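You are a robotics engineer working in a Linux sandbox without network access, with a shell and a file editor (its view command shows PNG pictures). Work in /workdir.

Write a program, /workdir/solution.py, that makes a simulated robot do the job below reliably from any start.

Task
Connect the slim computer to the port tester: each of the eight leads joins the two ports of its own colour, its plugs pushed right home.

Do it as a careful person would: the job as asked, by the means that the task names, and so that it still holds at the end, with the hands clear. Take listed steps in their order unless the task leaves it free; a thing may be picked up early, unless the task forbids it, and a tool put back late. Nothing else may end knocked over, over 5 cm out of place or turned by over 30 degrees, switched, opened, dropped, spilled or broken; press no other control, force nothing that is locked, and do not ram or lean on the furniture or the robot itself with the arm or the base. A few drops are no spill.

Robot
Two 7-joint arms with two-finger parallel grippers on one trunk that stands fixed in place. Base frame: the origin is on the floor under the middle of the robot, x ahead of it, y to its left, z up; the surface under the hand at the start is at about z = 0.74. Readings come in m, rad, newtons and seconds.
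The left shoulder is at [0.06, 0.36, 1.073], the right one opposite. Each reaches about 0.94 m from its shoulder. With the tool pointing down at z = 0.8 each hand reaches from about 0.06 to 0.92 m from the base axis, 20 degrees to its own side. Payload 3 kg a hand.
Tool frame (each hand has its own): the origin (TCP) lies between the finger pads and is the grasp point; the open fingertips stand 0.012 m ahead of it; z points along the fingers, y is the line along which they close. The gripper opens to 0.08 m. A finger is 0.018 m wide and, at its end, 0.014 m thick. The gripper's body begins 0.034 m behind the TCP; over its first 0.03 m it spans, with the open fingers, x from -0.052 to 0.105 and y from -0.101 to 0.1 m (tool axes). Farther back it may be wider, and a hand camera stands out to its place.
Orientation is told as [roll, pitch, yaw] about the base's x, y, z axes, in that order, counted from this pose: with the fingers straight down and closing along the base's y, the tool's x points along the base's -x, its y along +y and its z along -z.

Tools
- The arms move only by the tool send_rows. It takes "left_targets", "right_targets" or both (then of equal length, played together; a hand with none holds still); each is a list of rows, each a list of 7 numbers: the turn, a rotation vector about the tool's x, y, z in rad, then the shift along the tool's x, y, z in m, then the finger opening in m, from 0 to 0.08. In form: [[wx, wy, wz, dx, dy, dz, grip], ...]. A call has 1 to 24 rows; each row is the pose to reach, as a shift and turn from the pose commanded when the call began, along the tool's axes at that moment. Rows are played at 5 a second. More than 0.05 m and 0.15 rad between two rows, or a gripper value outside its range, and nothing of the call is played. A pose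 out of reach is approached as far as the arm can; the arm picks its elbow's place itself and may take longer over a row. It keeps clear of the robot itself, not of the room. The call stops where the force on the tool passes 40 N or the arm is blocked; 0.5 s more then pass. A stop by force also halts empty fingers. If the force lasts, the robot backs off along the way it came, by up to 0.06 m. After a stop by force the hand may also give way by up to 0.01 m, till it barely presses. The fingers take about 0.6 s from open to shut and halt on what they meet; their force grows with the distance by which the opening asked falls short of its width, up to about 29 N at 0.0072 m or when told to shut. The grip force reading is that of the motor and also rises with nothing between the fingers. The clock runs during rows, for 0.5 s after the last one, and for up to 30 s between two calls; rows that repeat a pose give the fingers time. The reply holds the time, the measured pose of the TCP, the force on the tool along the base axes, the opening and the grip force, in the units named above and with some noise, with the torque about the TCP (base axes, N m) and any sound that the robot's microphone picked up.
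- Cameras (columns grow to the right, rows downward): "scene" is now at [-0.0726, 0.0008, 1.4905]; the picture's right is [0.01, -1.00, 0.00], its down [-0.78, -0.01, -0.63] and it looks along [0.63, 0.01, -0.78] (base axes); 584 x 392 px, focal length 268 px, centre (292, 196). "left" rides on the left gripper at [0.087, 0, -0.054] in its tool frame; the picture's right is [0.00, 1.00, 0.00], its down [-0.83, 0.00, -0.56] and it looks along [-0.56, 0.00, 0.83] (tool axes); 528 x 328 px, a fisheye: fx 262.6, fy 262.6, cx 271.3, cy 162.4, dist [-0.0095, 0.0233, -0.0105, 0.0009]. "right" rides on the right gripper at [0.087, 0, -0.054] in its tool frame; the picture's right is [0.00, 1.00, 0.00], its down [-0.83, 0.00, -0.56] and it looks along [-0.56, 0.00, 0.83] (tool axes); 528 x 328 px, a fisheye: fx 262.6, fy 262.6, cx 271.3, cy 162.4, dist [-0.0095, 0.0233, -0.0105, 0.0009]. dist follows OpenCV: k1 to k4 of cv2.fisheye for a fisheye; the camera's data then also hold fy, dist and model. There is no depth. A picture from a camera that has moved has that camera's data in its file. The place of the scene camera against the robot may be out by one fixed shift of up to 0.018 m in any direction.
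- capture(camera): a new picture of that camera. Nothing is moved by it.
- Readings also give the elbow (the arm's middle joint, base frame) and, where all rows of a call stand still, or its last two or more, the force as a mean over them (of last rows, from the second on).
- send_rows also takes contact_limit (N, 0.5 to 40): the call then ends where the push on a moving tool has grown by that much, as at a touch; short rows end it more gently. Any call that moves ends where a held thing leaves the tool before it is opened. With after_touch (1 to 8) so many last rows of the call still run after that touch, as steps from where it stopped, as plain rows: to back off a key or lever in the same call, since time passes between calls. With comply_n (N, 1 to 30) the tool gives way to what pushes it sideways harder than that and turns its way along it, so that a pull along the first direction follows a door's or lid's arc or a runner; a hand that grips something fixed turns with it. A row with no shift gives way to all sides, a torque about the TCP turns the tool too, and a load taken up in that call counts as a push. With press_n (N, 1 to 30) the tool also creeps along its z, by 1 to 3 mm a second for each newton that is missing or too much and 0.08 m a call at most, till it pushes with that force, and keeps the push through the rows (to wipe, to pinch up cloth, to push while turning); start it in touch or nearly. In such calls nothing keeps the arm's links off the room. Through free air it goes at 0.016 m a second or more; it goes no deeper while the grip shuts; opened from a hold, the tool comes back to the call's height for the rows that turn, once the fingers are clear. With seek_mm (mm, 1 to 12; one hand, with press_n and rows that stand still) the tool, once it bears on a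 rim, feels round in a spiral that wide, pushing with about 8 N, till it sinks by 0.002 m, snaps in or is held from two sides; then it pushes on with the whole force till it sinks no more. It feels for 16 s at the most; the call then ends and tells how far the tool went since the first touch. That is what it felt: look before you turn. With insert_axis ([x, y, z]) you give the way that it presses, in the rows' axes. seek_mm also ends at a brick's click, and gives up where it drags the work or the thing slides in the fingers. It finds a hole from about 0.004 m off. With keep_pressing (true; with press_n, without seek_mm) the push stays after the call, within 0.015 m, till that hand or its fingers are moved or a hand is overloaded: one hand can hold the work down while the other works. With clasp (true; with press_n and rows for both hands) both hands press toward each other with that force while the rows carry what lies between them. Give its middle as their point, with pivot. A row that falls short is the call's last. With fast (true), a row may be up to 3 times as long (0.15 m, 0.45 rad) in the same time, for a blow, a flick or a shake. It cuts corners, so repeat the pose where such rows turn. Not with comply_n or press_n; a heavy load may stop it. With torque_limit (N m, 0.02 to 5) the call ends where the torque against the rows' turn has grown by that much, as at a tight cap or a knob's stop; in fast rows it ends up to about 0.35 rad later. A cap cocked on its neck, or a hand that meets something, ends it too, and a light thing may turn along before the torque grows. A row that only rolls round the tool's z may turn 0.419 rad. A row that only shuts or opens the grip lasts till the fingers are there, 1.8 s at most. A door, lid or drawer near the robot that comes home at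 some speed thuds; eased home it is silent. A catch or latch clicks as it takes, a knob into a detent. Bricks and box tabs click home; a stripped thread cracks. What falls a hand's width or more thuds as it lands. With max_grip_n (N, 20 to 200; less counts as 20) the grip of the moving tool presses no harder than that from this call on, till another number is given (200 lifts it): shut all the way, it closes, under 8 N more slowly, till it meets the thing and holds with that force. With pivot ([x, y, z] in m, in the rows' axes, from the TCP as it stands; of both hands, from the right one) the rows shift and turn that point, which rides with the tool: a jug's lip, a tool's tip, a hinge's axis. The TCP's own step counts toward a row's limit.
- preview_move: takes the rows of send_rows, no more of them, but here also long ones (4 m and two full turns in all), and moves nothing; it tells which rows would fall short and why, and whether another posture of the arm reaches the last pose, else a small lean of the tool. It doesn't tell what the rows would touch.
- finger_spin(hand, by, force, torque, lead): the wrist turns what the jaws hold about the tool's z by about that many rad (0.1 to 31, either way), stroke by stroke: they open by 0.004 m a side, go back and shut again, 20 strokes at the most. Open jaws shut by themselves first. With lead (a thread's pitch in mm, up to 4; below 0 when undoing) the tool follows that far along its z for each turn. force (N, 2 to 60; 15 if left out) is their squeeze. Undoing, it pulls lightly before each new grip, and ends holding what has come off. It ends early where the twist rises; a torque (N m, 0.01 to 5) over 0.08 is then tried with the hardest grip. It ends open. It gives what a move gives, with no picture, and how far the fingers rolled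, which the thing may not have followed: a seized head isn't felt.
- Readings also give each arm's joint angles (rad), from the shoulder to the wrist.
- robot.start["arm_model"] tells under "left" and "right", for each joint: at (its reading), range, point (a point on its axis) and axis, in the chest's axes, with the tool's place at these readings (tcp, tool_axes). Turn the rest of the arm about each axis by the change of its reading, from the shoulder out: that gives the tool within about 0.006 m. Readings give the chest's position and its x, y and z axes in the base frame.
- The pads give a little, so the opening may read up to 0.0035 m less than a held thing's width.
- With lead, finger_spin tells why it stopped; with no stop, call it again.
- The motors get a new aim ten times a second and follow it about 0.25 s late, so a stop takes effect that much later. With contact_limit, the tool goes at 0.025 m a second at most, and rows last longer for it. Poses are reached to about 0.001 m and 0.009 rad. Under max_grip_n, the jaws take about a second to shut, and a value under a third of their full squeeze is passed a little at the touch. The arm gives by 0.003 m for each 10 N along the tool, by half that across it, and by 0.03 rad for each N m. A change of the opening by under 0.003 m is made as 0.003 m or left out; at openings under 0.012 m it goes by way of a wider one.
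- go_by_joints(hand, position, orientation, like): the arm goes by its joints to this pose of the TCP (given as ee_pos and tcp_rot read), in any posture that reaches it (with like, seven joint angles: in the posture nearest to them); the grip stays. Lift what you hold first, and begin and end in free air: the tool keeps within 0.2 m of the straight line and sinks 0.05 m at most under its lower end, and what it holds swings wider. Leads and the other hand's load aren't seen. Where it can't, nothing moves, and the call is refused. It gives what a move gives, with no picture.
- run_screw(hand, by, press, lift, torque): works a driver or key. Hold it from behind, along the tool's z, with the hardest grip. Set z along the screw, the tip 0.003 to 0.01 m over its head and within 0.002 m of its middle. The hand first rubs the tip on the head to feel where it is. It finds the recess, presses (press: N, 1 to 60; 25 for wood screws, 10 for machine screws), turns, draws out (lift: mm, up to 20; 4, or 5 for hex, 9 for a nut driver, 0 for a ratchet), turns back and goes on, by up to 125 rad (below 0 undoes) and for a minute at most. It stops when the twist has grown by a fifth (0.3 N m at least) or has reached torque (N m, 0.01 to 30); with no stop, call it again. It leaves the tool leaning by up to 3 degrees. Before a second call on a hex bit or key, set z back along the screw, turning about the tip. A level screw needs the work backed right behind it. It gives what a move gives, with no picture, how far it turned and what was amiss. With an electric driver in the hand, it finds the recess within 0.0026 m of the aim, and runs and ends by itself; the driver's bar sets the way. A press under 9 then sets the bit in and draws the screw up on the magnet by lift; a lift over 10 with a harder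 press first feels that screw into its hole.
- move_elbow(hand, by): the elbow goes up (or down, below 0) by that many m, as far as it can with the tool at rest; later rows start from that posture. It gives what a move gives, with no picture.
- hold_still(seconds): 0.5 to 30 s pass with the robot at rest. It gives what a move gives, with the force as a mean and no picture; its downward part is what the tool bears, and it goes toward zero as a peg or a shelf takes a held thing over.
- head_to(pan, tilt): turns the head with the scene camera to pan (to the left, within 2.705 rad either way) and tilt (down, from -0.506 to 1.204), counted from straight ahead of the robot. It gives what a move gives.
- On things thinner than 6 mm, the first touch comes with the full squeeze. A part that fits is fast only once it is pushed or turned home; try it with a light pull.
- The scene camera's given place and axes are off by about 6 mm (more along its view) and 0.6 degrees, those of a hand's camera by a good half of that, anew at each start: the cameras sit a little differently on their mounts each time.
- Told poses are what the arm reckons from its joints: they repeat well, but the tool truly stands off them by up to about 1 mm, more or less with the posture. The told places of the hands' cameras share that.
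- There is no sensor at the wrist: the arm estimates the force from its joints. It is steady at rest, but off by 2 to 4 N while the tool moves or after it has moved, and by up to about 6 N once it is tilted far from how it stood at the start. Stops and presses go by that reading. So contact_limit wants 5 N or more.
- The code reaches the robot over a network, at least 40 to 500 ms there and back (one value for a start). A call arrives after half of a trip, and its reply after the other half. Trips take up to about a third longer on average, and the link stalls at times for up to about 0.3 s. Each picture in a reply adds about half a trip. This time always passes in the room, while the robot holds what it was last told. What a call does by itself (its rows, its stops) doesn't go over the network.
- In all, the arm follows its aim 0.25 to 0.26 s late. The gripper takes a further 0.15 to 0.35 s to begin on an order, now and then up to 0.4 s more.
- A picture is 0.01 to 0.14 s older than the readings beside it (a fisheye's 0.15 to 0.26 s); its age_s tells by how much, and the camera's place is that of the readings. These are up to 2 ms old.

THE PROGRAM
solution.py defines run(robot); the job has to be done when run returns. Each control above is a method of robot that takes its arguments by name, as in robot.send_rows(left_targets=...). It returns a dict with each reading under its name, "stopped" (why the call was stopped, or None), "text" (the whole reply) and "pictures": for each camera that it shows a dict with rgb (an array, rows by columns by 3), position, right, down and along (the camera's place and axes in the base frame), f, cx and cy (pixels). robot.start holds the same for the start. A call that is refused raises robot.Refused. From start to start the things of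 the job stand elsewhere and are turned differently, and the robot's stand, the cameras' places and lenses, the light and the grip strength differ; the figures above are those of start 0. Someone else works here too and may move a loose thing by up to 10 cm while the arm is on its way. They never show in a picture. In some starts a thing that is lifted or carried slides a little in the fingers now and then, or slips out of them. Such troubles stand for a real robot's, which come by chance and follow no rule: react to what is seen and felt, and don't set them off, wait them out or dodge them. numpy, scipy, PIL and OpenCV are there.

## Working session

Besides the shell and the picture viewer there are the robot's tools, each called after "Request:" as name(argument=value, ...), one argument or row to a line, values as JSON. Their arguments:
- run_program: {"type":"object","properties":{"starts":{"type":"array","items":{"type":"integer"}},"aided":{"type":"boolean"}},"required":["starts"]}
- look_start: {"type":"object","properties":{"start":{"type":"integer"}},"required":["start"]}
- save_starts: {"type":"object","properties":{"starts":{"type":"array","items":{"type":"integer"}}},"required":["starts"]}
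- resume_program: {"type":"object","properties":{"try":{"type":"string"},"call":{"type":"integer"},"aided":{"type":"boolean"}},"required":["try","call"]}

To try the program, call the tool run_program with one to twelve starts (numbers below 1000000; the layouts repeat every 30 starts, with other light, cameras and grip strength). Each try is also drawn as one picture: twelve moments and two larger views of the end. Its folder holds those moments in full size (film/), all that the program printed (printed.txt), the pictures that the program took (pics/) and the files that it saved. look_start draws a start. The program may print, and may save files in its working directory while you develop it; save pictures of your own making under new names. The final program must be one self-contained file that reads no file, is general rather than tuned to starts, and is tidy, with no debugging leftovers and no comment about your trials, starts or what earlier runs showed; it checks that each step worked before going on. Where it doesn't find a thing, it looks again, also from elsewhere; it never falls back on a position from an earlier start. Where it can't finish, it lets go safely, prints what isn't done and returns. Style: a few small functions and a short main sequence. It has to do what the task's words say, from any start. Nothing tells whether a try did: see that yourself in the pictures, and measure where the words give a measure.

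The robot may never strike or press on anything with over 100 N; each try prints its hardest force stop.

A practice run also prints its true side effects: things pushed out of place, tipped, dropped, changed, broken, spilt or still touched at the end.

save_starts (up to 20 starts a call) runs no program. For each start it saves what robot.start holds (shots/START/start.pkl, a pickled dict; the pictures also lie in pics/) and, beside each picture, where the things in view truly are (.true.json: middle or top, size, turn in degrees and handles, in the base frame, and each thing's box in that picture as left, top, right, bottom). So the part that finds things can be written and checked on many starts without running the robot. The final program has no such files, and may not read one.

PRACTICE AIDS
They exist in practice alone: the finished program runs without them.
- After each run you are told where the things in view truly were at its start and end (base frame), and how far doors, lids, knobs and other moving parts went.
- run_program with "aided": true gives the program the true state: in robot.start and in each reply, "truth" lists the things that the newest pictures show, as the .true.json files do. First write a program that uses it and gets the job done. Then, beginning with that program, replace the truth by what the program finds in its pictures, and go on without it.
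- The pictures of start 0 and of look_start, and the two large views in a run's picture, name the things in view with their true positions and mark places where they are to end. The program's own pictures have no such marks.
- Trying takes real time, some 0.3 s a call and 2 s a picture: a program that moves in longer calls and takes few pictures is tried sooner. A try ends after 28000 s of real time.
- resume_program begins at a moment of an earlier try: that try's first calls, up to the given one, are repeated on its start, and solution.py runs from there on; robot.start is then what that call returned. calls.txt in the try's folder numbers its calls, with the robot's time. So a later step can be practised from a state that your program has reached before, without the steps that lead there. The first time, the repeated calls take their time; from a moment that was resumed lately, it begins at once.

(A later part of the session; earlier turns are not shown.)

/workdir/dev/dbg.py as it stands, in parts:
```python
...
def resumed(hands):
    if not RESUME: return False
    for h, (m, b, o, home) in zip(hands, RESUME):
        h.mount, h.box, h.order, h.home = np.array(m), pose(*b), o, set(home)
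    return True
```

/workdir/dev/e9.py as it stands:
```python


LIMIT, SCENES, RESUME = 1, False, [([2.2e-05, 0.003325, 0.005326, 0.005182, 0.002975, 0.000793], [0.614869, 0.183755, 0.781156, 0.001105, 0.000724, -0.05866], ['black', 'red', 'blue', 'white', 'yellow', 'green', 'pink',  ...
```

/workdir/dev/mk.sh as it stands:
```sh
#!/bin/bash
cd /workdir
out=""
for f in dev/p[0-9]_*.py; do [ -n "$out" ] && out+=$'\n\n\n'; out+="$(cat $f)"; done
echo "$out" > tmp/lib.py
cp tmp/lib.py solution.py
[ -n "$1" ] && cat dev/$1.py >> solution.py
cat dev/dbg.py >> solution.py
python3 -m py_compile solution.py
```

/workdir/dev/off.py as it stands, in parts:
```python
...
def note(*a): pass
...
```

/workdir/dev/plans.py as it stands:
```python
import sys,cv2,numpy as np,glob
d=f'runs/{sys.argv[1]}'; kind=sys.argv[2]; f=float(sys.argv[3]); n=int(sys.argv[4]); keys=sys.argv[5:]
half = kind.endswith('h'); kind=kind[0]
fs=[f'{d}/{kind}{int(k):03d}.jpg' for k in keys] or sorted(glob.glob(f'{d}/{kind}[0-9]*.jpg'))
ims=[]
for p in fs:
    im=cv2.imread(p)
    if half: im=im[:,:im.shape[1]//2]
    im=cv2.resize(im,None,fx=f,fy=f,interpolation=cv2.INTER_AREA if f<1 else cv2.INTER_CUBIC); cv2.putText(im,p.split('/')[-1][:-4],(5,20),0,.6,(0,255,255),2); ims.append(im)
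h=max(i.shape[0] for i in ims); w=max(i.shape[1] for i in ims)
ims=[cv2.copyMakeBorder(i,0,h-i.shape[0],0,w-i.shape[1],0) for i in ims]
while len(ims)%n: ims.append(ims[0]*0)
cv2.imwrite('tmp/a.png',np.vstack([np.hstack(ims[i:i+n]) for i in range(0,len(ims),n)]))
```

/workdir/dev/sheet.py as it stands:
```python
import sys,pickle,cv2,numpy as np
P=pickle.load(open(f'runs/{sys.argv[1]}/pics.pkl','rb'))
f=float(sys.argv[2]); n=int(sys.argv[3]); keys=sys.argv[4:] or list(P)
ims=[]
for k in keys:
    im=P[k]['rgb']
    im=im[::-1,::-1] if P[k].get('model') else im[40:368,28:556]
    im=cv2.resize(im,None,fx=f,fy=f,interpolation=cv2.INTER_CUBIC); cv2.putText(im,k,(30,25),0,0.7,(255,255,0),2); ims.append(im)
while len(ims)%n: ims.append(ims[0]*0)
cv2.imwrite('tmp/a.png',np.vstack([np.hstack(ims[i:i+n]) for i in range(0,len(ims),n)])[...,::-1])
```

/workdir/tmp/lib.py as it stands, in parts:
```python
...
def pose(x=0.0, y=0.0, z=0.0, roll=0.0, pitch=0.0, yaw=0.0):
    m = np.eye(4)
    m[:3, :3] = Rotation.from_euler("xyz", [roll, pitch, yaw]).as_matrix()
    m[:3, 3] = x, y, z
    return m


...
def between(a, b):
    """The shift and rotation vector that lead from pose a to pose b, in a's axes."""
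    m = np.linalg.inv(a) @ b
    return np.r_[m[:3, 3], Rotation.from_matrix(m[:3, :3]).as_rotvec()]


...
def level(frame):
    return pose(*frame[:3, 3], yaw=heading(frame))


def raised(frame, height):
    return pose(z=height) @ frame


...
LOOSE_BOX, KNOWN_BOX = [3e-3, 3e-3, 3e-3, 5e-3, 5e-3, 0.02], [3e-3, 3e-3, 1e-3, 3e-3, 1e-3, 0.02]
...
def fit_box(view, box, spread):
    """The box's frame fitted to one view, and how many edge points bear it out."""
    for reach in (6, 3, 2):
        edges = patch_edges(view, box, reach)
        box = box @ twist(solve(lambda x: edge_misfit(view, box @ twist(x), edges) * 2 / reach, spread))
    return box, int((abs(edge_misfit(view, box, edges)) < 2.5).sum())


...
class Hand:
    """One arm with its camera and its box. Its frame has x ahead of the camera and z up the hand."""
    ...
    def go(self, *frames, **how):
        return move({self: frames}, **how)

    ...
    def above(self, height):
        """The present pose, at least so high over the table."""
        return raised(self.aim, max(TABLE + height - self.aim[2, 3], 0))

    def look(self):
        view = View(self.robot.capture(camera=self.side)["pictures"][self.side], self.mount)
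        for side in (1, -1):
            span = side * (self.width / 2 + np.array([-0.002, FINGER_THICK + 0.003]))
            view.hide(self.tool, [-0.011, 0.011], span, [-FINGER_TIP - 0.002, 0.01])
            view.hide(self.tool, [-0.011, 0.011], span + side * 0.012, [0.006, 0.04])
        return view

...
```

View /workdir/tmp/a.png

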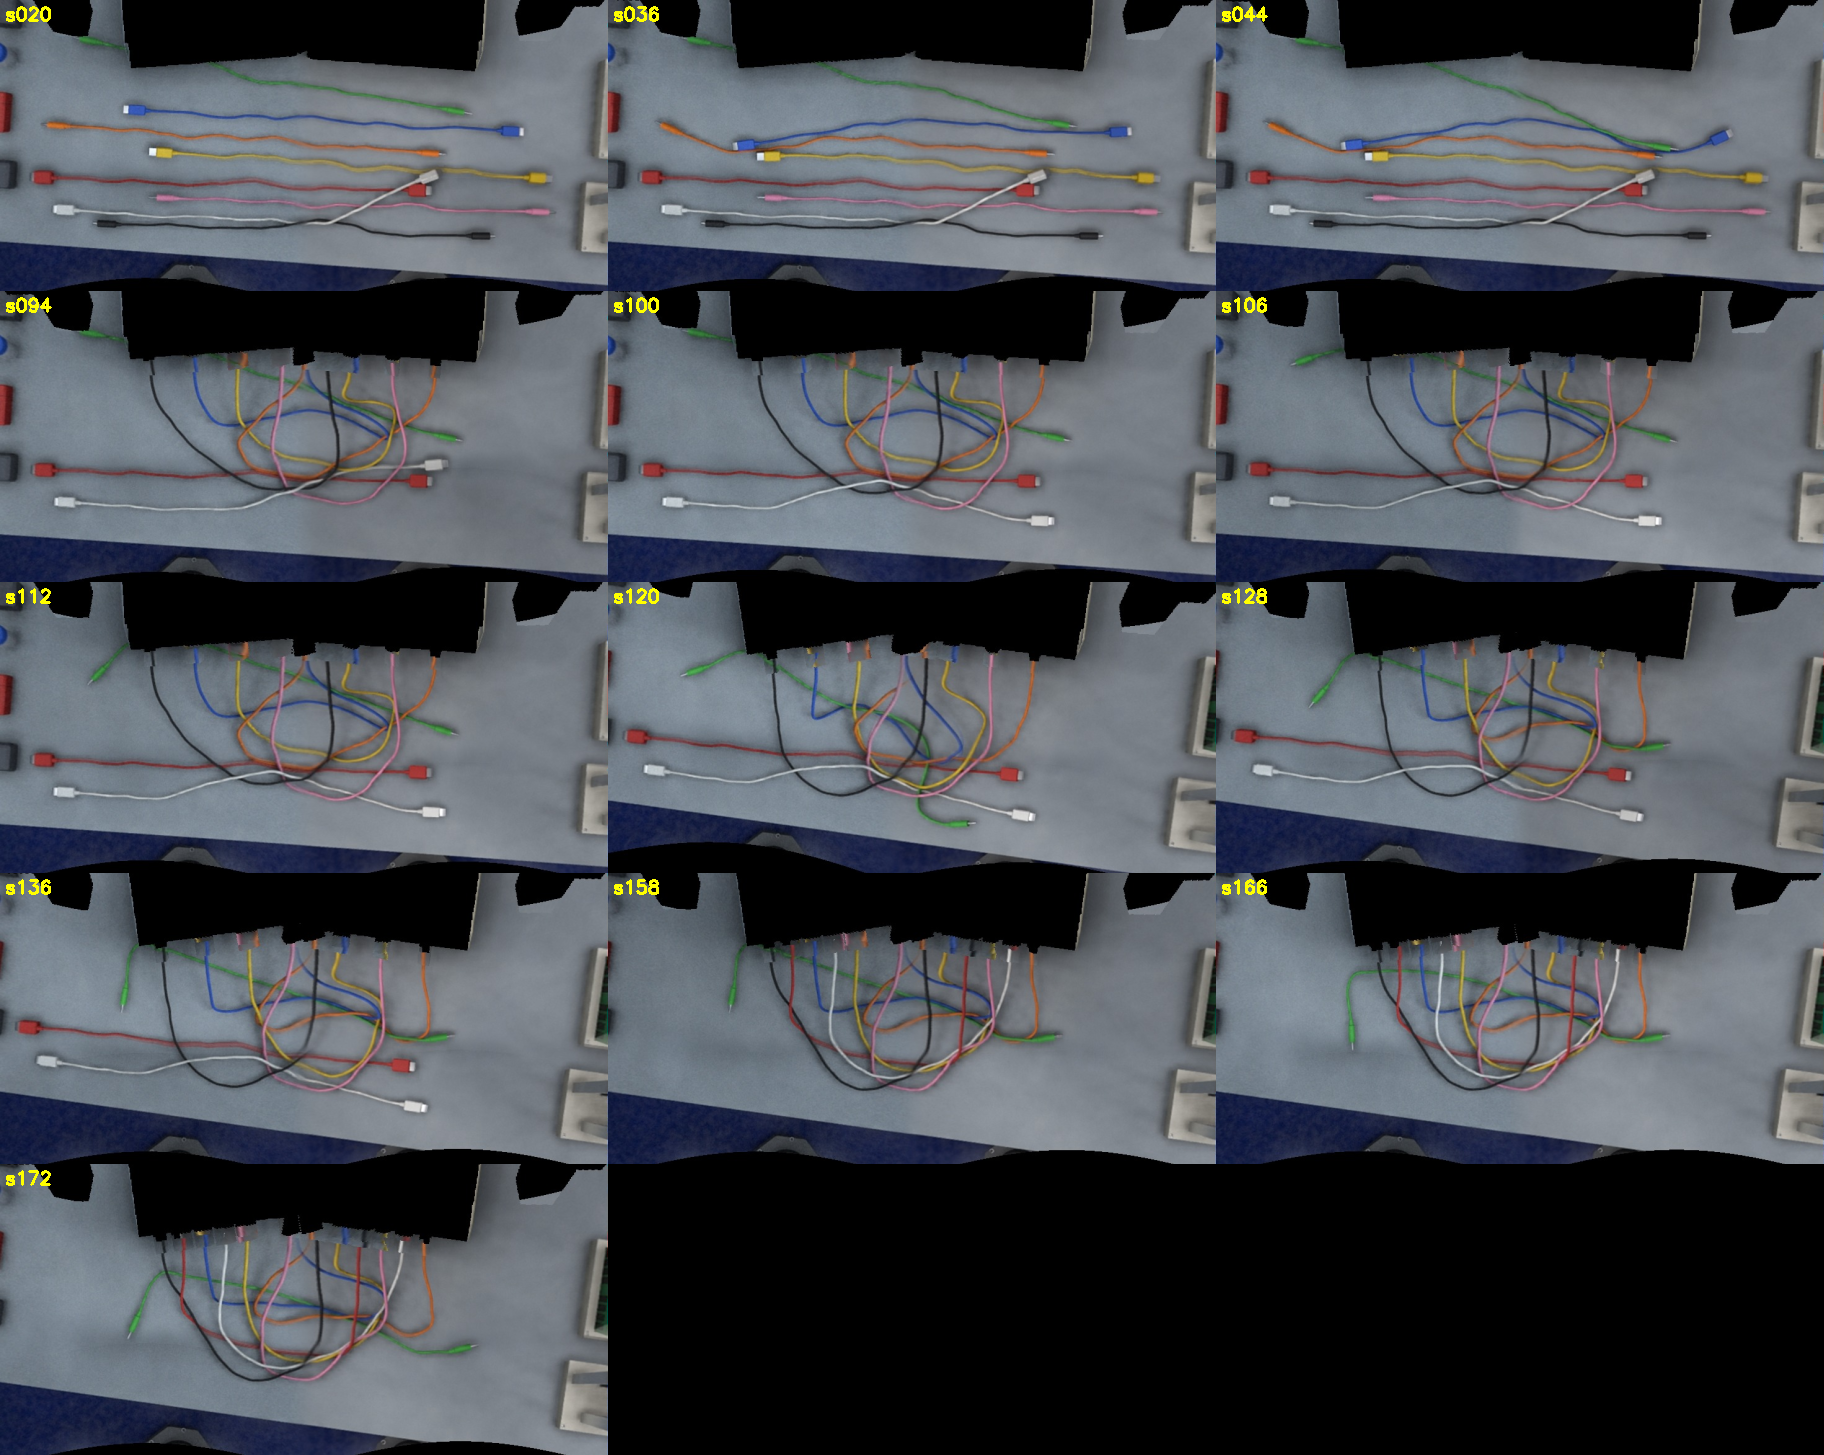

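```bash
cd /workdir; ls runs/029_start93/s*.jpg | tr '\n' ' ' | sed 's/runs.029_start93.//g'; python3 dev/plans.py 029_start93 sh 0.62 3 20 26 32 40 48 56 64 70 78 131 150 157; grep -n "box right" runs/029_start93/log.txt | head -20
```

```text
s020.jpg s026.jpg s032.jpg s040.jpg s048.jpg s056.jpg s064.jpg s070.jpg s078.jpg s088.jpg s098.jpg s108.jpg s118.jpg s131.jpg s150.jpg s157.jpg s167.jpg s183.jpg 4:[46 t=68 p20] box right 199 [-0.2  0.3  0.5  1.  -2.6  0.3] 0.85
32:[68 t=108 p26] box right 197 [-0.4  0.5 -0.4  0.3 -1.7 -4.6] 0.85
59:[89 t=148 p32] box right 192 [-1.4  1.2  0.2 -1.6 -0.3 -8.1] 0.82
84:[111 t=185 p40] box right 194 [ 0.3  0.  -0.2  1.3 -0.2  0.8] 0.86
109:[132 t=223 p48] box right 188 [-0.7  0.3 -0.2  0.6  0.4  0.5] 0.86
135:[153 t=258 p56] box right 184 [ 0.5 -0.3  0.2  0.4 -0.1 -0.2] 0.86
160:[174 t=295 p64] box right 193 [-0.1 -0.1  0.2 -0.7 -1.2  0. ] 0.87
188:[197 t=339 p70] box right 189 [ 0.1  0.2 -0.2 -1.1 -0.6 -0.5] 0.87
213:[222 t=380 p78] box right 202 [ 0.1  0.1  0.2  0.1  0.2 -0.2] 0.87
244:[246 t=425 p83] box right 195 [-0.1 -0.3  0.2 -0.6 -0.8  0.9] 0.87
279:[288 t=480 p88] box right 186 [ 1.  -0.3 -0.3  1.3  0.5  9. ] 0.85
324:[329 t=547 p94] box right 175 [-0.1 -0.4 -0.2 -1.1  0.7 -0.4] 0.85
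343:[352 t=577 p98] box right 173 [ 0.1  0.6 -0.2  1.4  0.1  0.2] 0.84
386:[393 t=648 p104] box right 160 [-0.1 -0.2  0.1 -0.4  0.8  1.2] 0.88
404:[415 t=676 p108] box right 166 [ 0.2  0.6  0.  -1.1 -1.  -4.2] 0.85
432:[446 t=730 p113] box right 153 [-0.3 -0.3 -0.3  0.9  1.4  1.5] 0.67
462:[483 t=779 p118] box right 170 [ 0.4  0.3  0.5 -0.9 -1.2 -1.4] 0.86
488:[514 t=832 p124] box right 128 [-0.6 -0.3 -0.6  0.8  0.3  2.4] 0.92
524:[571 t=927 p131] box right 160 [  2.1   2.7   0.5  -2.   -0.6 -18.2] 0.86
574:[631 t=1008 p142] box right 134 [ 0.5 -0.1  0.1  1.7  0.3  0.6] 0.76
```

View /workdir/tmp/a.png

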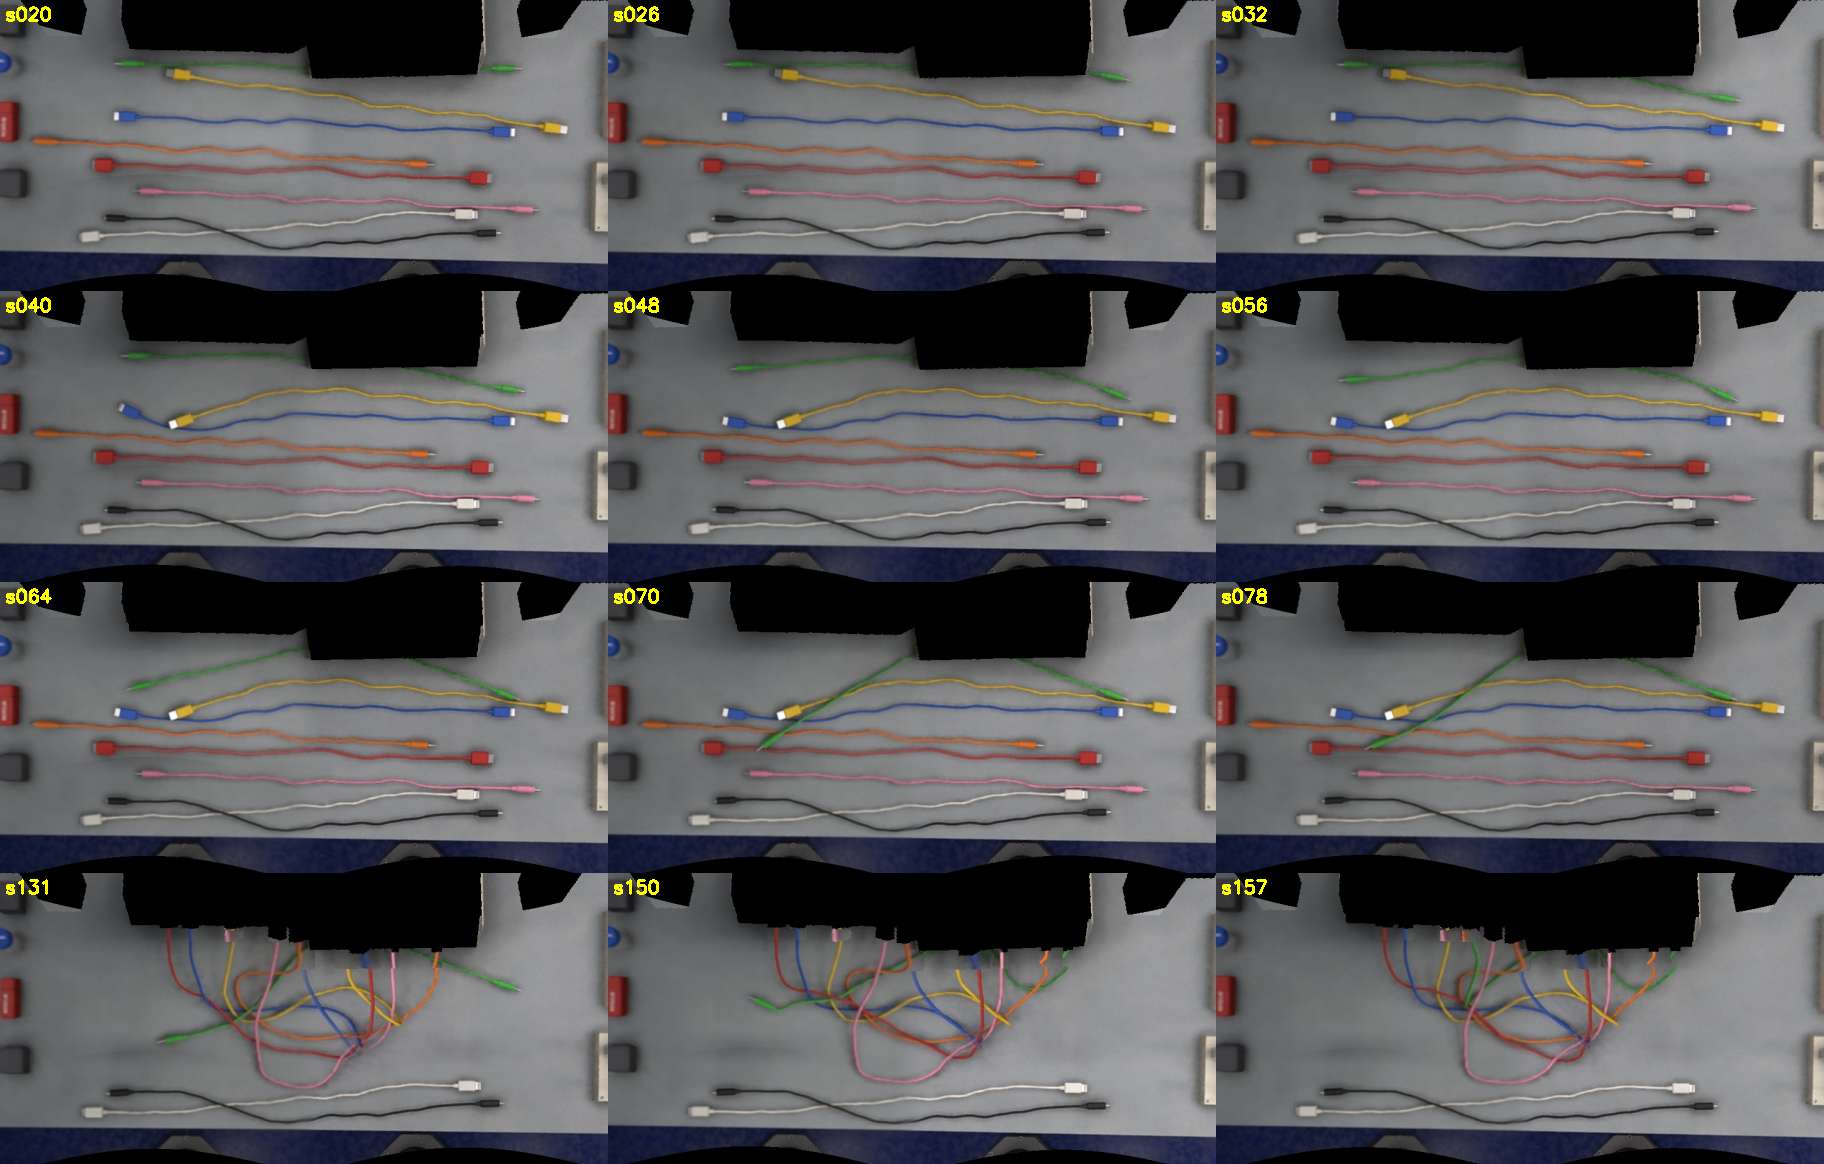

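```bash
cd /workdir; cat dev/xres.sh; cat dev/x2.py | head -40; grep CHECKPOINT runs/029_start91/log.txt | cut -c1-60 | head -5;  grep CHECKPOINT runs/029_start93/log.txt | cut -c1-60 | head -3; ls shots; cat dev/t_lay.py | head -40; sed -n 60,64p runs/029_start91/calls.txt | cut -c1-300
```

```text
#!/bin/bash
# xres.sh RUN CALL XFILE : experiment from a checkpoint
cd /workdir
R=$(grep "CHECKPOINT $2 " runs/$1/log.txt | sed "s/.*CHECKPOINT $2 //")
printf "\n\nLIMIT, SCENES, RESUME = 1, False, %s\n" "$R" > dev/e9.py
cat dev/$3.py >> dev/e9.py
dev/mk.sh e9


def run(robot):
    hands = left, right = Hand(robot, "left"), Hand(robot, "right")
    left.other, right.other = right, left
    resumed(hands)
    plan, plugs = survey(hands)
    plug = [p for p in plugs if p.colour == "blue"][0]
    M = left.middle()
    park(left)
    right.go(M @ pose(-0.27, 0.06, 0.16, pitch=-0.55, yaw=1.2), rest=2)
    for trial, (wait, pitch) in enumerate([(30, 0), (0, 0.7), (30, 0.7), (60, 0), (0, 0)]):
        plug, near = examine(left, plug)
        if not plug: break
        note("TRIAL", trial, "on edge" if on_edge(plug) else "flat")
        way = grasp_at(near, plug, 0.023, 0)
        if not seize(left, plug, way): break
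        kind = KINDS["blue"]; z = (kind.height if left.held.square else kind.width) / 2 + 0.0005
        at = lambda x, y, h, yaw=1.57, pitch=0: carrying(left, M @ pose(x, y, h, yaw=yaw, pitch=pitch))
        left.go(raised(left.aim, 0.03), at(-0.15, 0.27, 0.17, pitch=pitch), step=0.025, rest=2); right.look()
        for _ in range(wait // 30): robot.hold_still(seconds=30)
        if wait: right.look()
        left.go(at(-0.2, 0.33, z + 0.02), step=0.025, rest=2)
        left.go(at(-0.22, 0.37, z + 0.003), step=0.02); left.go(at(-0.22, 0.37, z), rest=2)
        plug = Plug("blue", M @ pose(-0.22, 0.37, 0.005, yaw=1.57), 1)
        left.set_grip(0.04); left.held = None; left.go(raised(left.aim, 0.03), step=0.01); left.grip = OPEN
    examine(left, plug)
[61 t=108 p24] CHECKPOINT 61 [([0.00358, -0.002186, -0.00209
[83 t=148 p32] CHECKPOINT 83 [([0.00358, -0.002186, -0.00209
[105 t=188 p40] CHECKPOINT 105 [([0.00358, -0.002186, -0.002
[171 t=294 p50] CHECKPOINT 171 [([0.00358, -0.002186, -0.002
[229 t=391 p60] CHECKPOINT 229 [([0.00358, -0.002186, -0.002
[62 t=102 p22] CHECKPOINT 62 [([-0.00248, -0.000634, 0.00318
[83 t=142 p28] CHECKPOINT 83 [([-0.00248, -0.000634, 0.00318
[105 t=179 p36] CHECKPOINT 105 [([-0.00248, -0.000634, 0.003
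0
1
10
11
2
3
4
5
6
7
8
9
import pickle,time,sys
exec(open('tmp/lib.py').read())
np.set_printoptions(precision=3,suppress=True,linewidth=170)
B=pickle.load(open('tmp/boxes.pkl','rb'))
RK={30:'R2',31:'R',32:'R',33:'R',34:'R',35:'R',36:'R',37:'R2',38:'R2',39:'R2',40:'R',41:'R'}
ims=[]
for s in range(30,42):
    P=pickle.load(open(f'runs/008_start{s}/pics.pkl','rb'))
    bl,br=B[s,'L'][0],B[s,RK[s]][0]
    fr=pose(*(bl[:2,3]+br[:2,3])/2,TABLE,yaw=(heading(bl)+heading(br))/2)
    vs=[View(P[k],np.zeros(6)) for k in ('L2','R2')]
    for v in vs:
        for b in (bl,br): v.hide(b,[-0.002, BOX_DEPTH], np.linspace(-0.5, 0.5, 5) * BOX_WIDTH, [0.003 - PORT_HEIGHT, TOP])
    pl=Plan(vs,fr,(-.22,.05),(-.48,.48),.001); pg=find_plugs(pl,COLOURS)
    im=np.ascontiguousarray(np.uint8(np.clip(pl.rgb/pl.sum,0,255))[::-1,::-1])
    for b in (bl,br):
        for d in (.03,.107):
            uv=np.array(im.shape[1::-1])-1-pl.cells(place(level(b),[(0,.16,0),(-d,.16,0),(-d,-.133,0)] if b is bl else [(0,-.16,0),(-d,-.16,0),(-d,.133,0)]))
            cv2.polylines(im,[np.int32(uv)],False,(255,0,255),1)
    out=[]
    for p in pg:
        if p.score<1.15: continue
        c=place(p.frame,(-.02,0,0)); b,sg=(bl,1) if local(fr,c)[1]>0 else (br,-1)
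        x,y,_=local(level(b),c)
        if -x<.11 and sg*y-.133<.03: out.append(f"{'LR'[sg<0]}{p.colour[:3]} d={-x*1000:.0f} e={(sg*y-.133)*1000:.0f}")
    print(s,round(fr[0,3],2),' | '.join(out))
    cv2.putText(im,str(s),(5,25),0,.8,(255,255,0),2); ims.append(im)
cv2.imwrite('tmp/a.png',np.vstack([np.hstack(ims[i:i+2]) for i in range(0,12,2)])[...,::-1])
60 104.7 s send_rows
61 107.7 s send_rows
62 111.5 s send_rows
63 111.8 s capture
64 112.2 s capture
```

```bash
cd /workdir; cat > dev/x3.py <<'EOF'


def run(robot):
    hands = left, right = Hand(robot, "left"), Hand(robot, "right")
    left.other, right.other = right, left
    resumed(hands)
    box = left.box
    # the right hand watches from the front, low down
    right.go(level(box) @ pose(-0.24, 0.0, 0.03, pitch=-0.75, yaw=0.0), rest=2)
    v = right.look(); b, n = fit_box(v, box, LOOSE_BOX); note("seen", n, np.round(between(box, b) * 1000, 1))
    right.go(level(box) @ pose(-0.26, -0.16, 0.05, pitch=-0.75, yaw=0.5), rest=2)
    def watch(tag):
        v = right.look(); b, n = fit_box(v, box, LOOSE_BOX); b, n = fit_box(v, b, LOOSE_BOX); note(tag, n, np.round(between(box, b) * 1000, 1)); return b
    box = watch("seen")
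    left.grip = 0.0
    for trial, (push_n, y) in enumerate([(10, 0.06), (16, 0.06)]):
        start = level(box) @ pose(-0.009 - 0.01, y, 0.012 + 0.005)
        left.go(left.above(0.2), raised(start, 0.06), start, step=0.03, rest=2)
        idle = left.force
        axis = level(box)[:3, 0]
        for i in range(20):
            f = (left.force - idle) @ level(box)[:3, :3]
            note("in", i, np.round(between(start, left.tool) * 1000, 1)[:3], np.round(f, 1))
            if -f[0] > push_n: break
            left.go(pose(*axis * (0.002 if -f[0] < 3 else 0.0007)) @ left.aim, rest=2)
        watch("pressed")
        for i in range(8):
            f = (left.force - idle) @ level(box)[:3, :3]
            left.go(pose(*axis * np.clip((push_n + f[0]) / 6000, -0.001, 0.002)) @ raised(left.aim, 0.002), rest=2)
            f = (left.force - idle) @ level(box)[:3, :3]
            note("up", i, np.round(between(start, left.tool) * 1000, 1)[:3], np.round(f, 1))
            if i % 2: watch("   box")
        left.go(raised(left.aim, -0.016), step=0.004, rest=1)
        left.go(start, step=0.005, rest=1)
        box = watch("after")
EOF
dev/xres.sh 029_start91 61 x3
```

```text
(no output)
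```

Request:
resume_program(
  try="029_start91",
  call=61,
)

```text
start 91: the program ran to its end; ended at 185 s after 56 calls; force stops 0; side effects: none; picture: runs/030_start91/film.png
truly, at the start (base frame, m): black test lead middle [0.495, 0.061, 0.743]; black test plug middle [0.48, 0.363, 0.746], turned 1.0 degrees; black test plug middle [0.505, -0.241, 0.746], turned -176.0 degrees; red test lead middle [0.56, 0.169, 0.742]; red test plug middle [0.548, 0.471, 0.745], turned 2.0 degrees; red test plug middle [0.572, -0.134, 0.745], turned -178.0 degrees; blue test lead middle [0.672, 0.026, 0.742]; blue test plug middle [0.667, 0.328, 0.744], turned 1.0 degrees; blue test plug middle [0.677, -0.277, 0.744], turned -179.0 degrees; white test lead middle [0.515, 0.132, 0.745]; white test plug middle [0.498, 0.432, 0.744], turned 1.0 degrees; white test plug middle [0.594, -0.151, 0.751], turned -151.0 degrees; yellow test lead middle [0.604, -0.022, 0.742]; yellow test plug middle [0.602, 0.282, 0.746], turned 0.0 degrees; yellow test plug middle [0.605, -0.326, 0.746], turned -180.0 degrees; green test lead middle [0.737, 0.115, 0.742]
truly, at the end (base frame, m): black test lead middle [0.495, 0.061, 0.743]; black test plug middle [0.48, 0.363, 0.746], turned 1.0 degrees; black test plug middle [0.505, -0.241, 0.746], turned -176.0 degrees; red test lead middle [0.56, 0.169, 0.742]; red test plug middle [0.548, 0.471, 0.745], turned 2.0 degrees; red test plug middle [0.572, -0.134, 0.745], turned -178.0 degrees; blue test lead middle [0.661, 0.025, 0.742]; blue test plug middle [0.611, 0.322, 0.744], turned 11.0 degrees; blue test plug middle [0.677, -0.276, 0.744], turned -179.0 degrees; white test lead middle [0.515, 0.132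, 0.745]; white test plug middle [0.498, 0.432, 0.744], turned 1.0 degrees; white test plug middle [0.594, -0.151, 0.751], turned -151.0 degrees; yellow test lead middle [0.603, -0.022, 0.742]; yellow test plug middle [0.596, 0.281, 0.746], turned 6.0 degrees; yellow test plug middle [0.605, -0.326, 0.746], turned -180.0 degrees; green test lead middle [0.737, 0.114, 0.742]
```

```bash
cd /workdir; cat runs/030_start91/log.txt | cut -c1-150; python3 dev/sheet.py 030_start91 1.0 3 1 2 4 6 8 12
```

```text
[2 t=113 p1] seen 133 [-0.5 -0.2  0.   0.1 49.7  4. ]
[4 t=117 p2] seen 78 [ -1.5  -0.6   0.1   0.2 -10.6 -10.5]
[5 t=122 p2] in 0 [ 1.5  1.1 -0. ] [0. 0. 0.]
[6 t=123 p2] in 1 [ 3.3  1.1 -0.8] [-0.9 -0.3  0.6]
[7 t=125 p2] in 2 [ 5.2  1.  -1. ] [-0.3 -0.2  1.3]
[8 t=126 p2] in 3 [ 7.   1.9 -0.8] [-0.1 -0.6  1.4]
[9 t=127 p2] in 4 [ 9.1  1.6 -0.8] [-0.3 -0.7  1.3]
[10 t=129 p2] in 5 [10.9  1.7 -0.3] [-1.6 -0.4  0.9]
[11 t=130 p2] in 6 [11.2  1.8 -0.2] [-6.8  0.7  1.6]
[12 t=132 p2] in 7 [11.6  2.1 -0.3] [-10.2   1.2   2.6]
[13 t=132 p3] pressed 73 [ 1.3  0.6  0.1 -3.  -1.2  4.3]
[14 t=133 p3] up 0 [11.5  2.  -0. ] [-6.6 -0.1 -1.6]
[15 t=135 p3] up 1 [11.6  2.   0.2] [-8.3  0.4 -2.9]
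[16 t=135 p4]    box 85 [ 2.3  1.1  0.3 -6.6 33.5  9.2]
[17 t=137 p4] up 2 [11.6  1.6  2.4] [-7.3 -0.6 -4.2]
[18 t=138 p4] up 3 [12.   1.3  4.1] [-6.9 -0.4 -4.1]
[19 t=138 p5]    box 94 [-1.4 -1.1  0.7 -7.4 15.7 -8.5]
[20 t=140 p5] up 4 [12.3  0.1  7.7] [-8.3 -1.1 -0.7]
[21 t=141 p5] up 5 [12.6  0.1 10.1] [-11.6  -0.1  -0.7]
[22 t=141 p6]    box 72 [ 1.   0.3  0.3 -2.2 -4.2 -0.8]
[23 t=143 p6] up 6 [12.6  0.4 12.2] [-8.9 -1.1 -0.9]
[24 t=144 p6] up 7 [12.4  0.8 13.7] [-8.6 -1.3 -2.2]
[25 t=144 p7]    box 94 [ 0.2 -0.1  0.4 -5.4  6.2 -2.9]
[28 t=148 p8] after 75 [ 1.9  0.3 -0.2 -1.7  3.1 -0.8]
[29 t=152 p8] in 0 [ 1.6  1.2 -0.5] [0. 0. 0.]
[30 t=154 p8] in 1 [ 3.3  1.2 -0.5] [ 0.1  0.4 -0.4]
[31 t=155 p8] in 2 [ 5.4  1.1 -0.4] [-0.2  1.5  0. ]
[32 t=156 p8] in 3 [ 7.2  1.  -0.2] [-0.8  1.9 -0.7]
[33 t=158 p8] in 4 [ 9.   1.5 -0.2] [-0.4  2.4 -0.5]
[34 t=159 p8] in 5 [9.8 1.3 0.1] [-5.7  3.4  1. ]
[35 t=161 p8] in 6 [10.1  1.6  0.2] [-7.2  3.8  1.3]
[36 t=162 p8] in 7 [10.1  1.6  0.2] [-8.2  3.6  1.4]
[37 t=163 p8] in 8 [10.3  1.7  0.2] [-11.4   4.2   2.2]
[38 t=165 p8] in 9 [10.5  1.8 -0. ] [-15.2   5.    3.2]
[39 t=166 p8] in 10 [10.5  1.8 -0. ] [-15.1   4.8   3.3]
[40 t=168 p8] in 11 [10.6  1.8 -0. ] [-18.7   5.6   4.2]
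[41 t=168 p9] pressed 83 [ -1.1  -0.2   0.6   0.9 -24.4  -2.6]
[42 t=169 p9] up 0 [10.5  1.8  0.1] [-14.9   4.6   1.5]
[43 t=171 p9] up 1 [11.2  2.4  0.3] [-12.6   5.8  -2.1]
[44 t=171 p10]    box 85 [-0.7  0.2  0.5 -3.1 -9.5 -6.6]
[45 t=173 p10] up 2 [11.4  2.   1.6] [-11.    4.3  -4.5]
[46 t=174 p10] up 3 [11.6  2.   2.7] [-12.8   3.8  -5.6]
[47 t=174 p11]    box 81 [ 0.   0.8  0.6 -5.3 14.3 -6.8]
[48 t=176 p11] up 4 [12.4  1.9  5.2] [-11.4   4.6  -4.3]
[49 t=177 p11] up 5 [12.8  0.5  9.8] [-16.8   2.8   2. ]
[50 t=177 p12]    box 81 [ -0.4   1.3   0.6  -1.6  -0.7 -14.8]
[51 t=179 p12] up 6 [13.1  0.2 11.5] [-15.3   1.6   1. ]
[52 t=180 p12] up 7 [13.1  0.6 13.4] [-14.2   2.2  -0.1]
[53 t=180 p13]    box 68 [  0.1   1.5   0.6  -1.   -5.1 -12.8]
[56 t=185 p14] after 65 [  1.8   1.9   0.1  -1.9  -5.5 -13. ]
```

View /workdir/tmp/a.png

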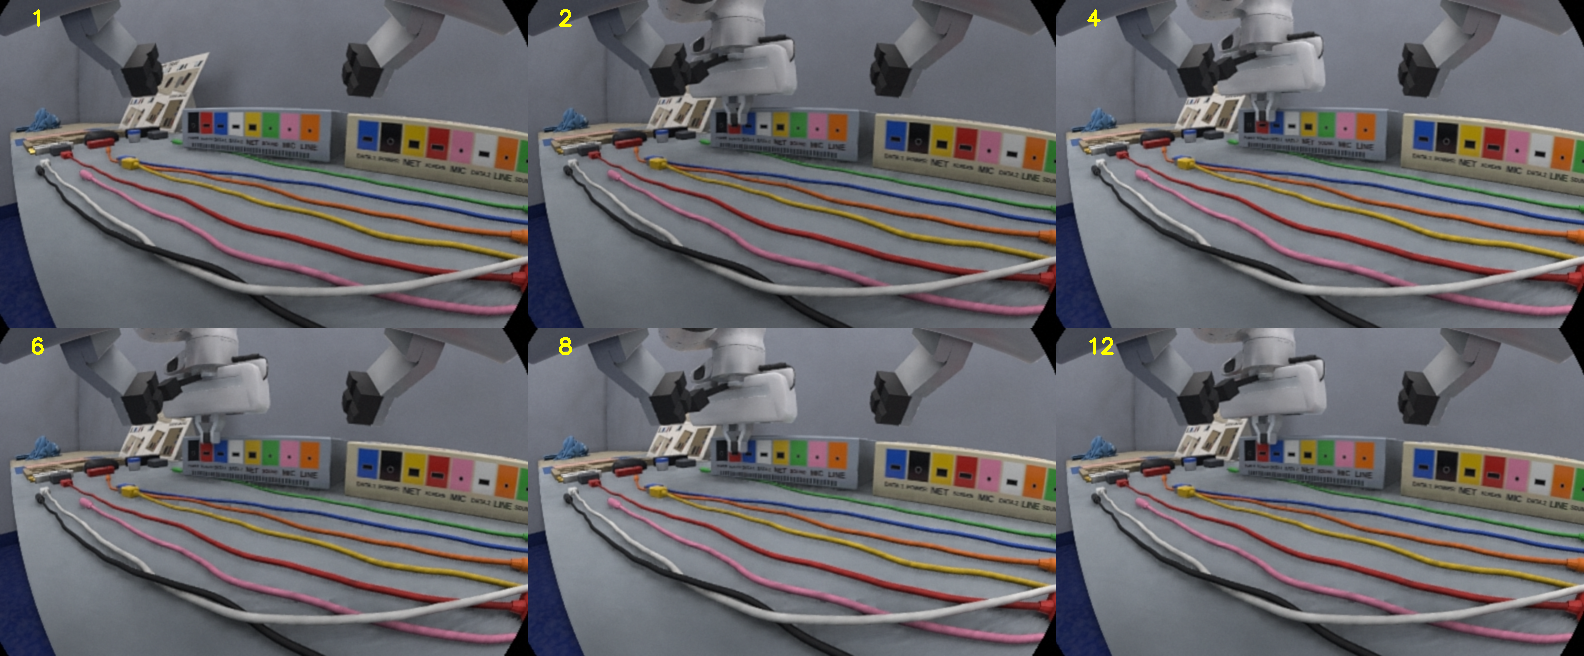

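```bash
cd /workdir; cat > dev/x3.py <<'EOF'


def run(robot):
    hands = left, right = Hand(robot, "left"), Hand(robot, "right")
    left.other, right.other = right, left
    resumed(hands)
    box = left.box
    right.go(level(box) @ pose(-0.16, -0.14, 0.03, pitch=-0.55, yaw=0.6), rest=2)
    def watch(tag):
        v = right.look(); b, n = fit_box(v, box, KNOWN_BOX); b, n = fit_box(v, b, [3e-3, 3e-3, 3e-3, 0.02, 1e-3, 0.02]); note(tag, n, np.round(between(box, b) * 1000, 1)); return b
    box = watch("seen")
    left.grip = 0.0
    for trial, (push_n, y, pitch) in enumerate([(12, 0.09, -0.5), (18, 0.09, -0.5)]):
        start = level(box) @ pose(-0.006, y, 0.005, pitch=pitch) @ pose(-0.009, 0, 0.012)
        left.go(left.above(0.2), raised(start, 0.06), start, step=0.03, rest=2)
        idle = left.force
        axis = level(box)[:3, 0]
        rel = lambda: np.round((left.tool - start)[:3, 3] @ level(box)[:3, :3] * 1000, 1)
        for i in range(20):
            f = (left.force - idle) @ level(box)[:3, :3]
            note("in", i, rel(), np.round(f, 1))
            if -f[0] > push_n: break
            left.go(pose(*axis * (0.002 if -f[0] < 3 else 0.001)) @ left.aim, rest=2)
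        watch("pressed")
        for i in range(10):
            f = (left.force - idle) @ level(box)[:3, :3]
            left.go(pose(*axis * np.clip((push_n + f[0]) / 6000, -0.001, 0.002)) @ raised(left.aim, 0.002), rest=2)
            f = (left.force - idle) @ level(box)[:3, :3]
            note("up", i, rel(), np.round(f, 1))
            if i % 3 == 0: watch("   box")
        left.go(raised(left.aim, -0.02), step=0.004, rest=1)
        left.go(start, step=0.005, rest=1)
        box = watch("after")
EOF
dev/xres.sh 029_start91 61 x3
```

```text
(no output)
```

Request:
resume_program(
  try="029_start91",
  call=61,
)

```text
start 91: the program ran to its end; ended at 199 s after 67 calls; force stops 0; side effects: none; picture: runs/031_start91/film.png
truly, at the start (base frame, m): black test lead middle [0.495, 0.061, 0.743]; black test plug middle [0.48, 0.363, 0.746], turned 1.0 degrees; black test plug middle [0.505, -0.241, 0.746], turned -176.0 degrees; red test lead middle [0.56, 0.169, 0.742]; red test plug middle [0.548, 0.471, 0.745], turned 2.0 degrees; red test plug middle [0.572, -0.134, 0.745], turned -178.0 degrees; blue test lead middle [0.672, 0.026, 0.742]; blue test plug middle [0.667, 0.328, 0.744], turned 1.0 degrees; blue test plug middle [0.677, -0.277, 0.744], turned -179.0 degrees; white test lead middle [0.515, 0.132, 0.745]; white test plug middle [0.498, 0.432, 0.744], turned 1.0 degrees; white test plug middle [0.594, -0.151, 0.751], turned -151.0 degrees; yellow test lead middle [0.604, -0.022, 0.742]; yellow test plug middle [0.602, 0.282, 0.746], turned 0.0 degrees; yellow test plug middle [0.605, -0.326, 0.746], turned -180.0 degrees; green test lead middle [0.737, 0.115, 0.742]
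truly, at the end (base frame, m): black test lead middle [0.495, 0.061, 0.743]; black test plug middle [0.48, 0.363, 0.746], turned 1.0 degrees; black test plug middle [0.505, -0.241, 0.746], turned -176.0 degrees; red test lead middle [0.56, 0.169, 0.742]; red test plug middle [0.548, 0.471, 0.745], turned 2.0 degrees; blue test lead middle [0.661, 0.025, 0.742]; blue test plug middle [0.611, 0.322, 0.744], turned 11.0 degrees; blue test plug middle [0.677, -0.276, 0.744], turned -179.0 degrees; white test lead middle [0.515, 0.132, 0.745]; white test plug middle [0.498, 0.432, 0.744], turned 1.0 degrees; yellow test lead middle [0.603, -0.022, 0.742]; yellow test plug middle [0.596, 0.281, 0.746], turned 6.0 degrees; yellow test plug middle [0.605, -0.326, 0.746], turned -180.0 degrees; green test lead middle [0.737, 0.114, 0.742]; green test plug middle [0.775, 0.416, 0.745], turned -7.0 degrees; pink test lead middle [0.54, -0.03, 0.742]
```

```bash
cd /workdir; cat runs/031_start91/log.txt | cut -c1-150; python3 dev/sheet.py 031_start91 1.0 3 1 3 5 7 9 11
```

```text
[2 t=112 p1] seen 98 [-0.2 -0.1  0.7 -0.3 -0.1 -2.8]
[3 t=117 p1] in 0 [ 0.5  1.4 -0.4] [0. 0. 0.]
[4 t=118 p1] in 1 [ 2.6  1.1 -0.3] [ 0.2 -0.2 -0.1]
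[5 t=120 p1] in 2 [ 5.   1.2 -0.1] [-0.2 -0.3 -0.8]
[6 t=121 p1] in 3 [ 6.1  1.  -0.2] [-3.1 -0.8 -0.7]
[7 t=122 p1] in 4 [ 6.5  1.2 -0.4] [-6.2 -0.7 -0.7]
[8 t=124 p1] in 5 [ 6.8  1.4 -0.9] [-7.7 -0.4 -1.1]
[9 t=125 p1] in 6 [ 6.8  1.4 -0.9] [-7.8 -0.2 -1.2]
[10 t=126 p1] in 7 [ 7.   0.7 -1.6] [-12.2  -0.2  -0.7]
[11 t=126 p2] pressed 65 [-0.4  0.3  0.3 -3.   1.  -9.5]
[12 t=128 p2] up 0 [7.  0.4 0.6] [-11.9  -0.7  -0.8]
[13 t=128 p3]    box 74 [ -0.8  -0.2   0.3  -3.4   1.  -13.3]
[14 t=130 p3] up 1 [7.1 0.8 2.5] [-12.2  -0.7  -1.5]
[15 t=132 p3] up 2 [7.4 1.1 5.3] [-12.6  -0.3  -1.9]
[16 t=133 p3] up 3 [7.3 1.3 6.6] [-12.8  -0.7  -1.6]
[17 t=133 p4]    box 83 [ -0.3   0.1   0.2  -3.7   1.3 -11. ]
[18 t=135 p4] up 4 [7.2 0.9 8.5] [-13.6  -1.4  -0.9]
[19 t=136 p4] up 5 [ 7.4  1.2 10.8] [-11.   -1.3  -1.2]
[20 t=138 p4] up 6 [ 7.3  0.1 12.5] [-13.8  -1.2  -0.5]
[21 t=138 p5]    box 80 [-0.3  0.2  0.4 -1.  -0.  -6.4]
[22 t=139 p5] up 7 [ 7.4  0.9 14.9] [-11.8  -2.4  -1.3]
[23 t=141 p5] up 8 [ 7.1  0.5 16.9] [-11.6  -1.7  -1.9]
[24 t=142 p5] up 9 [ 7.5  0.8 19.3] [-11.3  -2.2  -1.3]
[25 t=142 p6]    box 97 [-0.3  0.2  0.4 -2.5 -0.3 -4.6]
[28 t=146 p7] after 68 [-0.6 -0.3 -0.  -1.9  0.4 -4.9]
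[29 t=150 p7] in 0 [ 1.5  1.7 -0.8] [0. 0. 0.]
[30 t=151 p7] in 1 [ 3.5  1.5 -1. ] [ 0.5 -0.6  0. ]
[31 t=153 p7] in 2 [ 5.3  1.4 -0.8] [ 1.1 -1.1 -0.5]
[32 t=154 p7] in 3 [ 6.6  1.5 -0.7] [-1.7 -1.4  0.2]
[33 t=156 p7] in 4 [ 7.3  1.6 -1.7] [-7.7 -1.6  1.1]
[34 t=157 p7] in 5 [ 7.3  1.2 -1.4] [-8.5 -1.3  0.7]
[35 t=158 p7] in 6 [ 7.5  1.4 -1.4] [-11.   -1.1   0.7]
[36 t=160 p7] in 7 [ 7.4  0.5 -1.9] [-14.1  -0.1   1. ]
[37 t=161 p7] in 8 [10.   0.4 -1.7] [-10.5   0.2   1.3]
[38 t=162 p7] in 9 [10.2  0.5 -1.9] [-13.7   0.8   1.7]
[39 t=164 p7] in 10 [10.2  0.5 -1.8] [-13.6   0.8   1.8]
[40 t=165 p7] in 11 [10.5  0.7 -2.2] [-16.2   1.    1.3]
[41 t=167 p7] in 12 [13.6  2.7 -2.2] [-10.2   2.8   0.4]
[42 t=168 p7] in 13 [14.6  3.2 -2. ] [-11.8   2.6   0.6]
[43 t=169 p7] in 14 [14.8  3.3 -2.1] [-13.3   2.    0.9]
[44 t=171 p7] in 15 [16.8  4.2 -2.1] [-10.8   2.8   0.8]
[45 t=172 p7] in 16 [17.7  4.8 -2.2] [-11.5   3.2   1.3]
[46 t=174 p7] in 17 [18.5  4.9 -2.4] [-11.8   4.5   1.8]
[47 t=175 p7] in 18 [20.   5.3 -2.4] [-12.    5.3   1.7]
[48 t=176 p7] in 19 [20.1  5.3 -2.4] [-12.4   5.    0.4]
[50 t=178 p8] pressed 46 [  5.7   4.3   0.5   4.1   0.3 -37.8]
[51 t=180 p8] up 0 [20.3  5.4 -2.3] [-15.    5.7  -0.6]
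[52 t=180 p9]    box 47 [  6.6   4.6   0.3   2.8   0.2 -36. ]
[53 t=181 p9] up 1 [23.   6.4 -1.9] [-9.4  6.  -3.6]
[54 t=183 p9] up 2 [23.3  6.4 -1.5] [-12.6   6.3  -6.1]
[55 t=184 p9] up 3 [25.9  7.6 -1.2] [-6.9  7.5 -9.2]
[56 t=184 p10]    box 27 [7.8 5.6 0.2 2.6 0.1 2. ]
[57 t=186 p10] up 4 [27.5  7.9 -0.4] [ -5.5   7.5 -11.6]
[58 t=187 p10] up 5 [29.6  8.7  0.9] [ -6.4   9.  -12.8]
[59 t=189 p10] up 6 [31.6  9.2  2.6] [ -6.7  10.4 -12.5]
[60 t=189 p11]    box 35 [-1.  -2.5  3.8 -1.7 -0.  19.5]
[61 t=190 p11] up 7 [33.4  9.8  4.9] [ -7.1   9.9 -12. ]
[62 t=192 p11] up 8 [35.   5.3 11.4] [-8.6  5.3 -4.9]
[63 t=193 p11] up 9 [36.1  4.7 13.3] [-8.   3.7 -5.8]
[64 t=193 p12]    box 23 [ 5.8  3.8 -1.7  7.8  0.2  6.9]
[67 t=198 p13] after 26 [ 6.4  4.3 -2.  -0.8  0.2 13.3]
```

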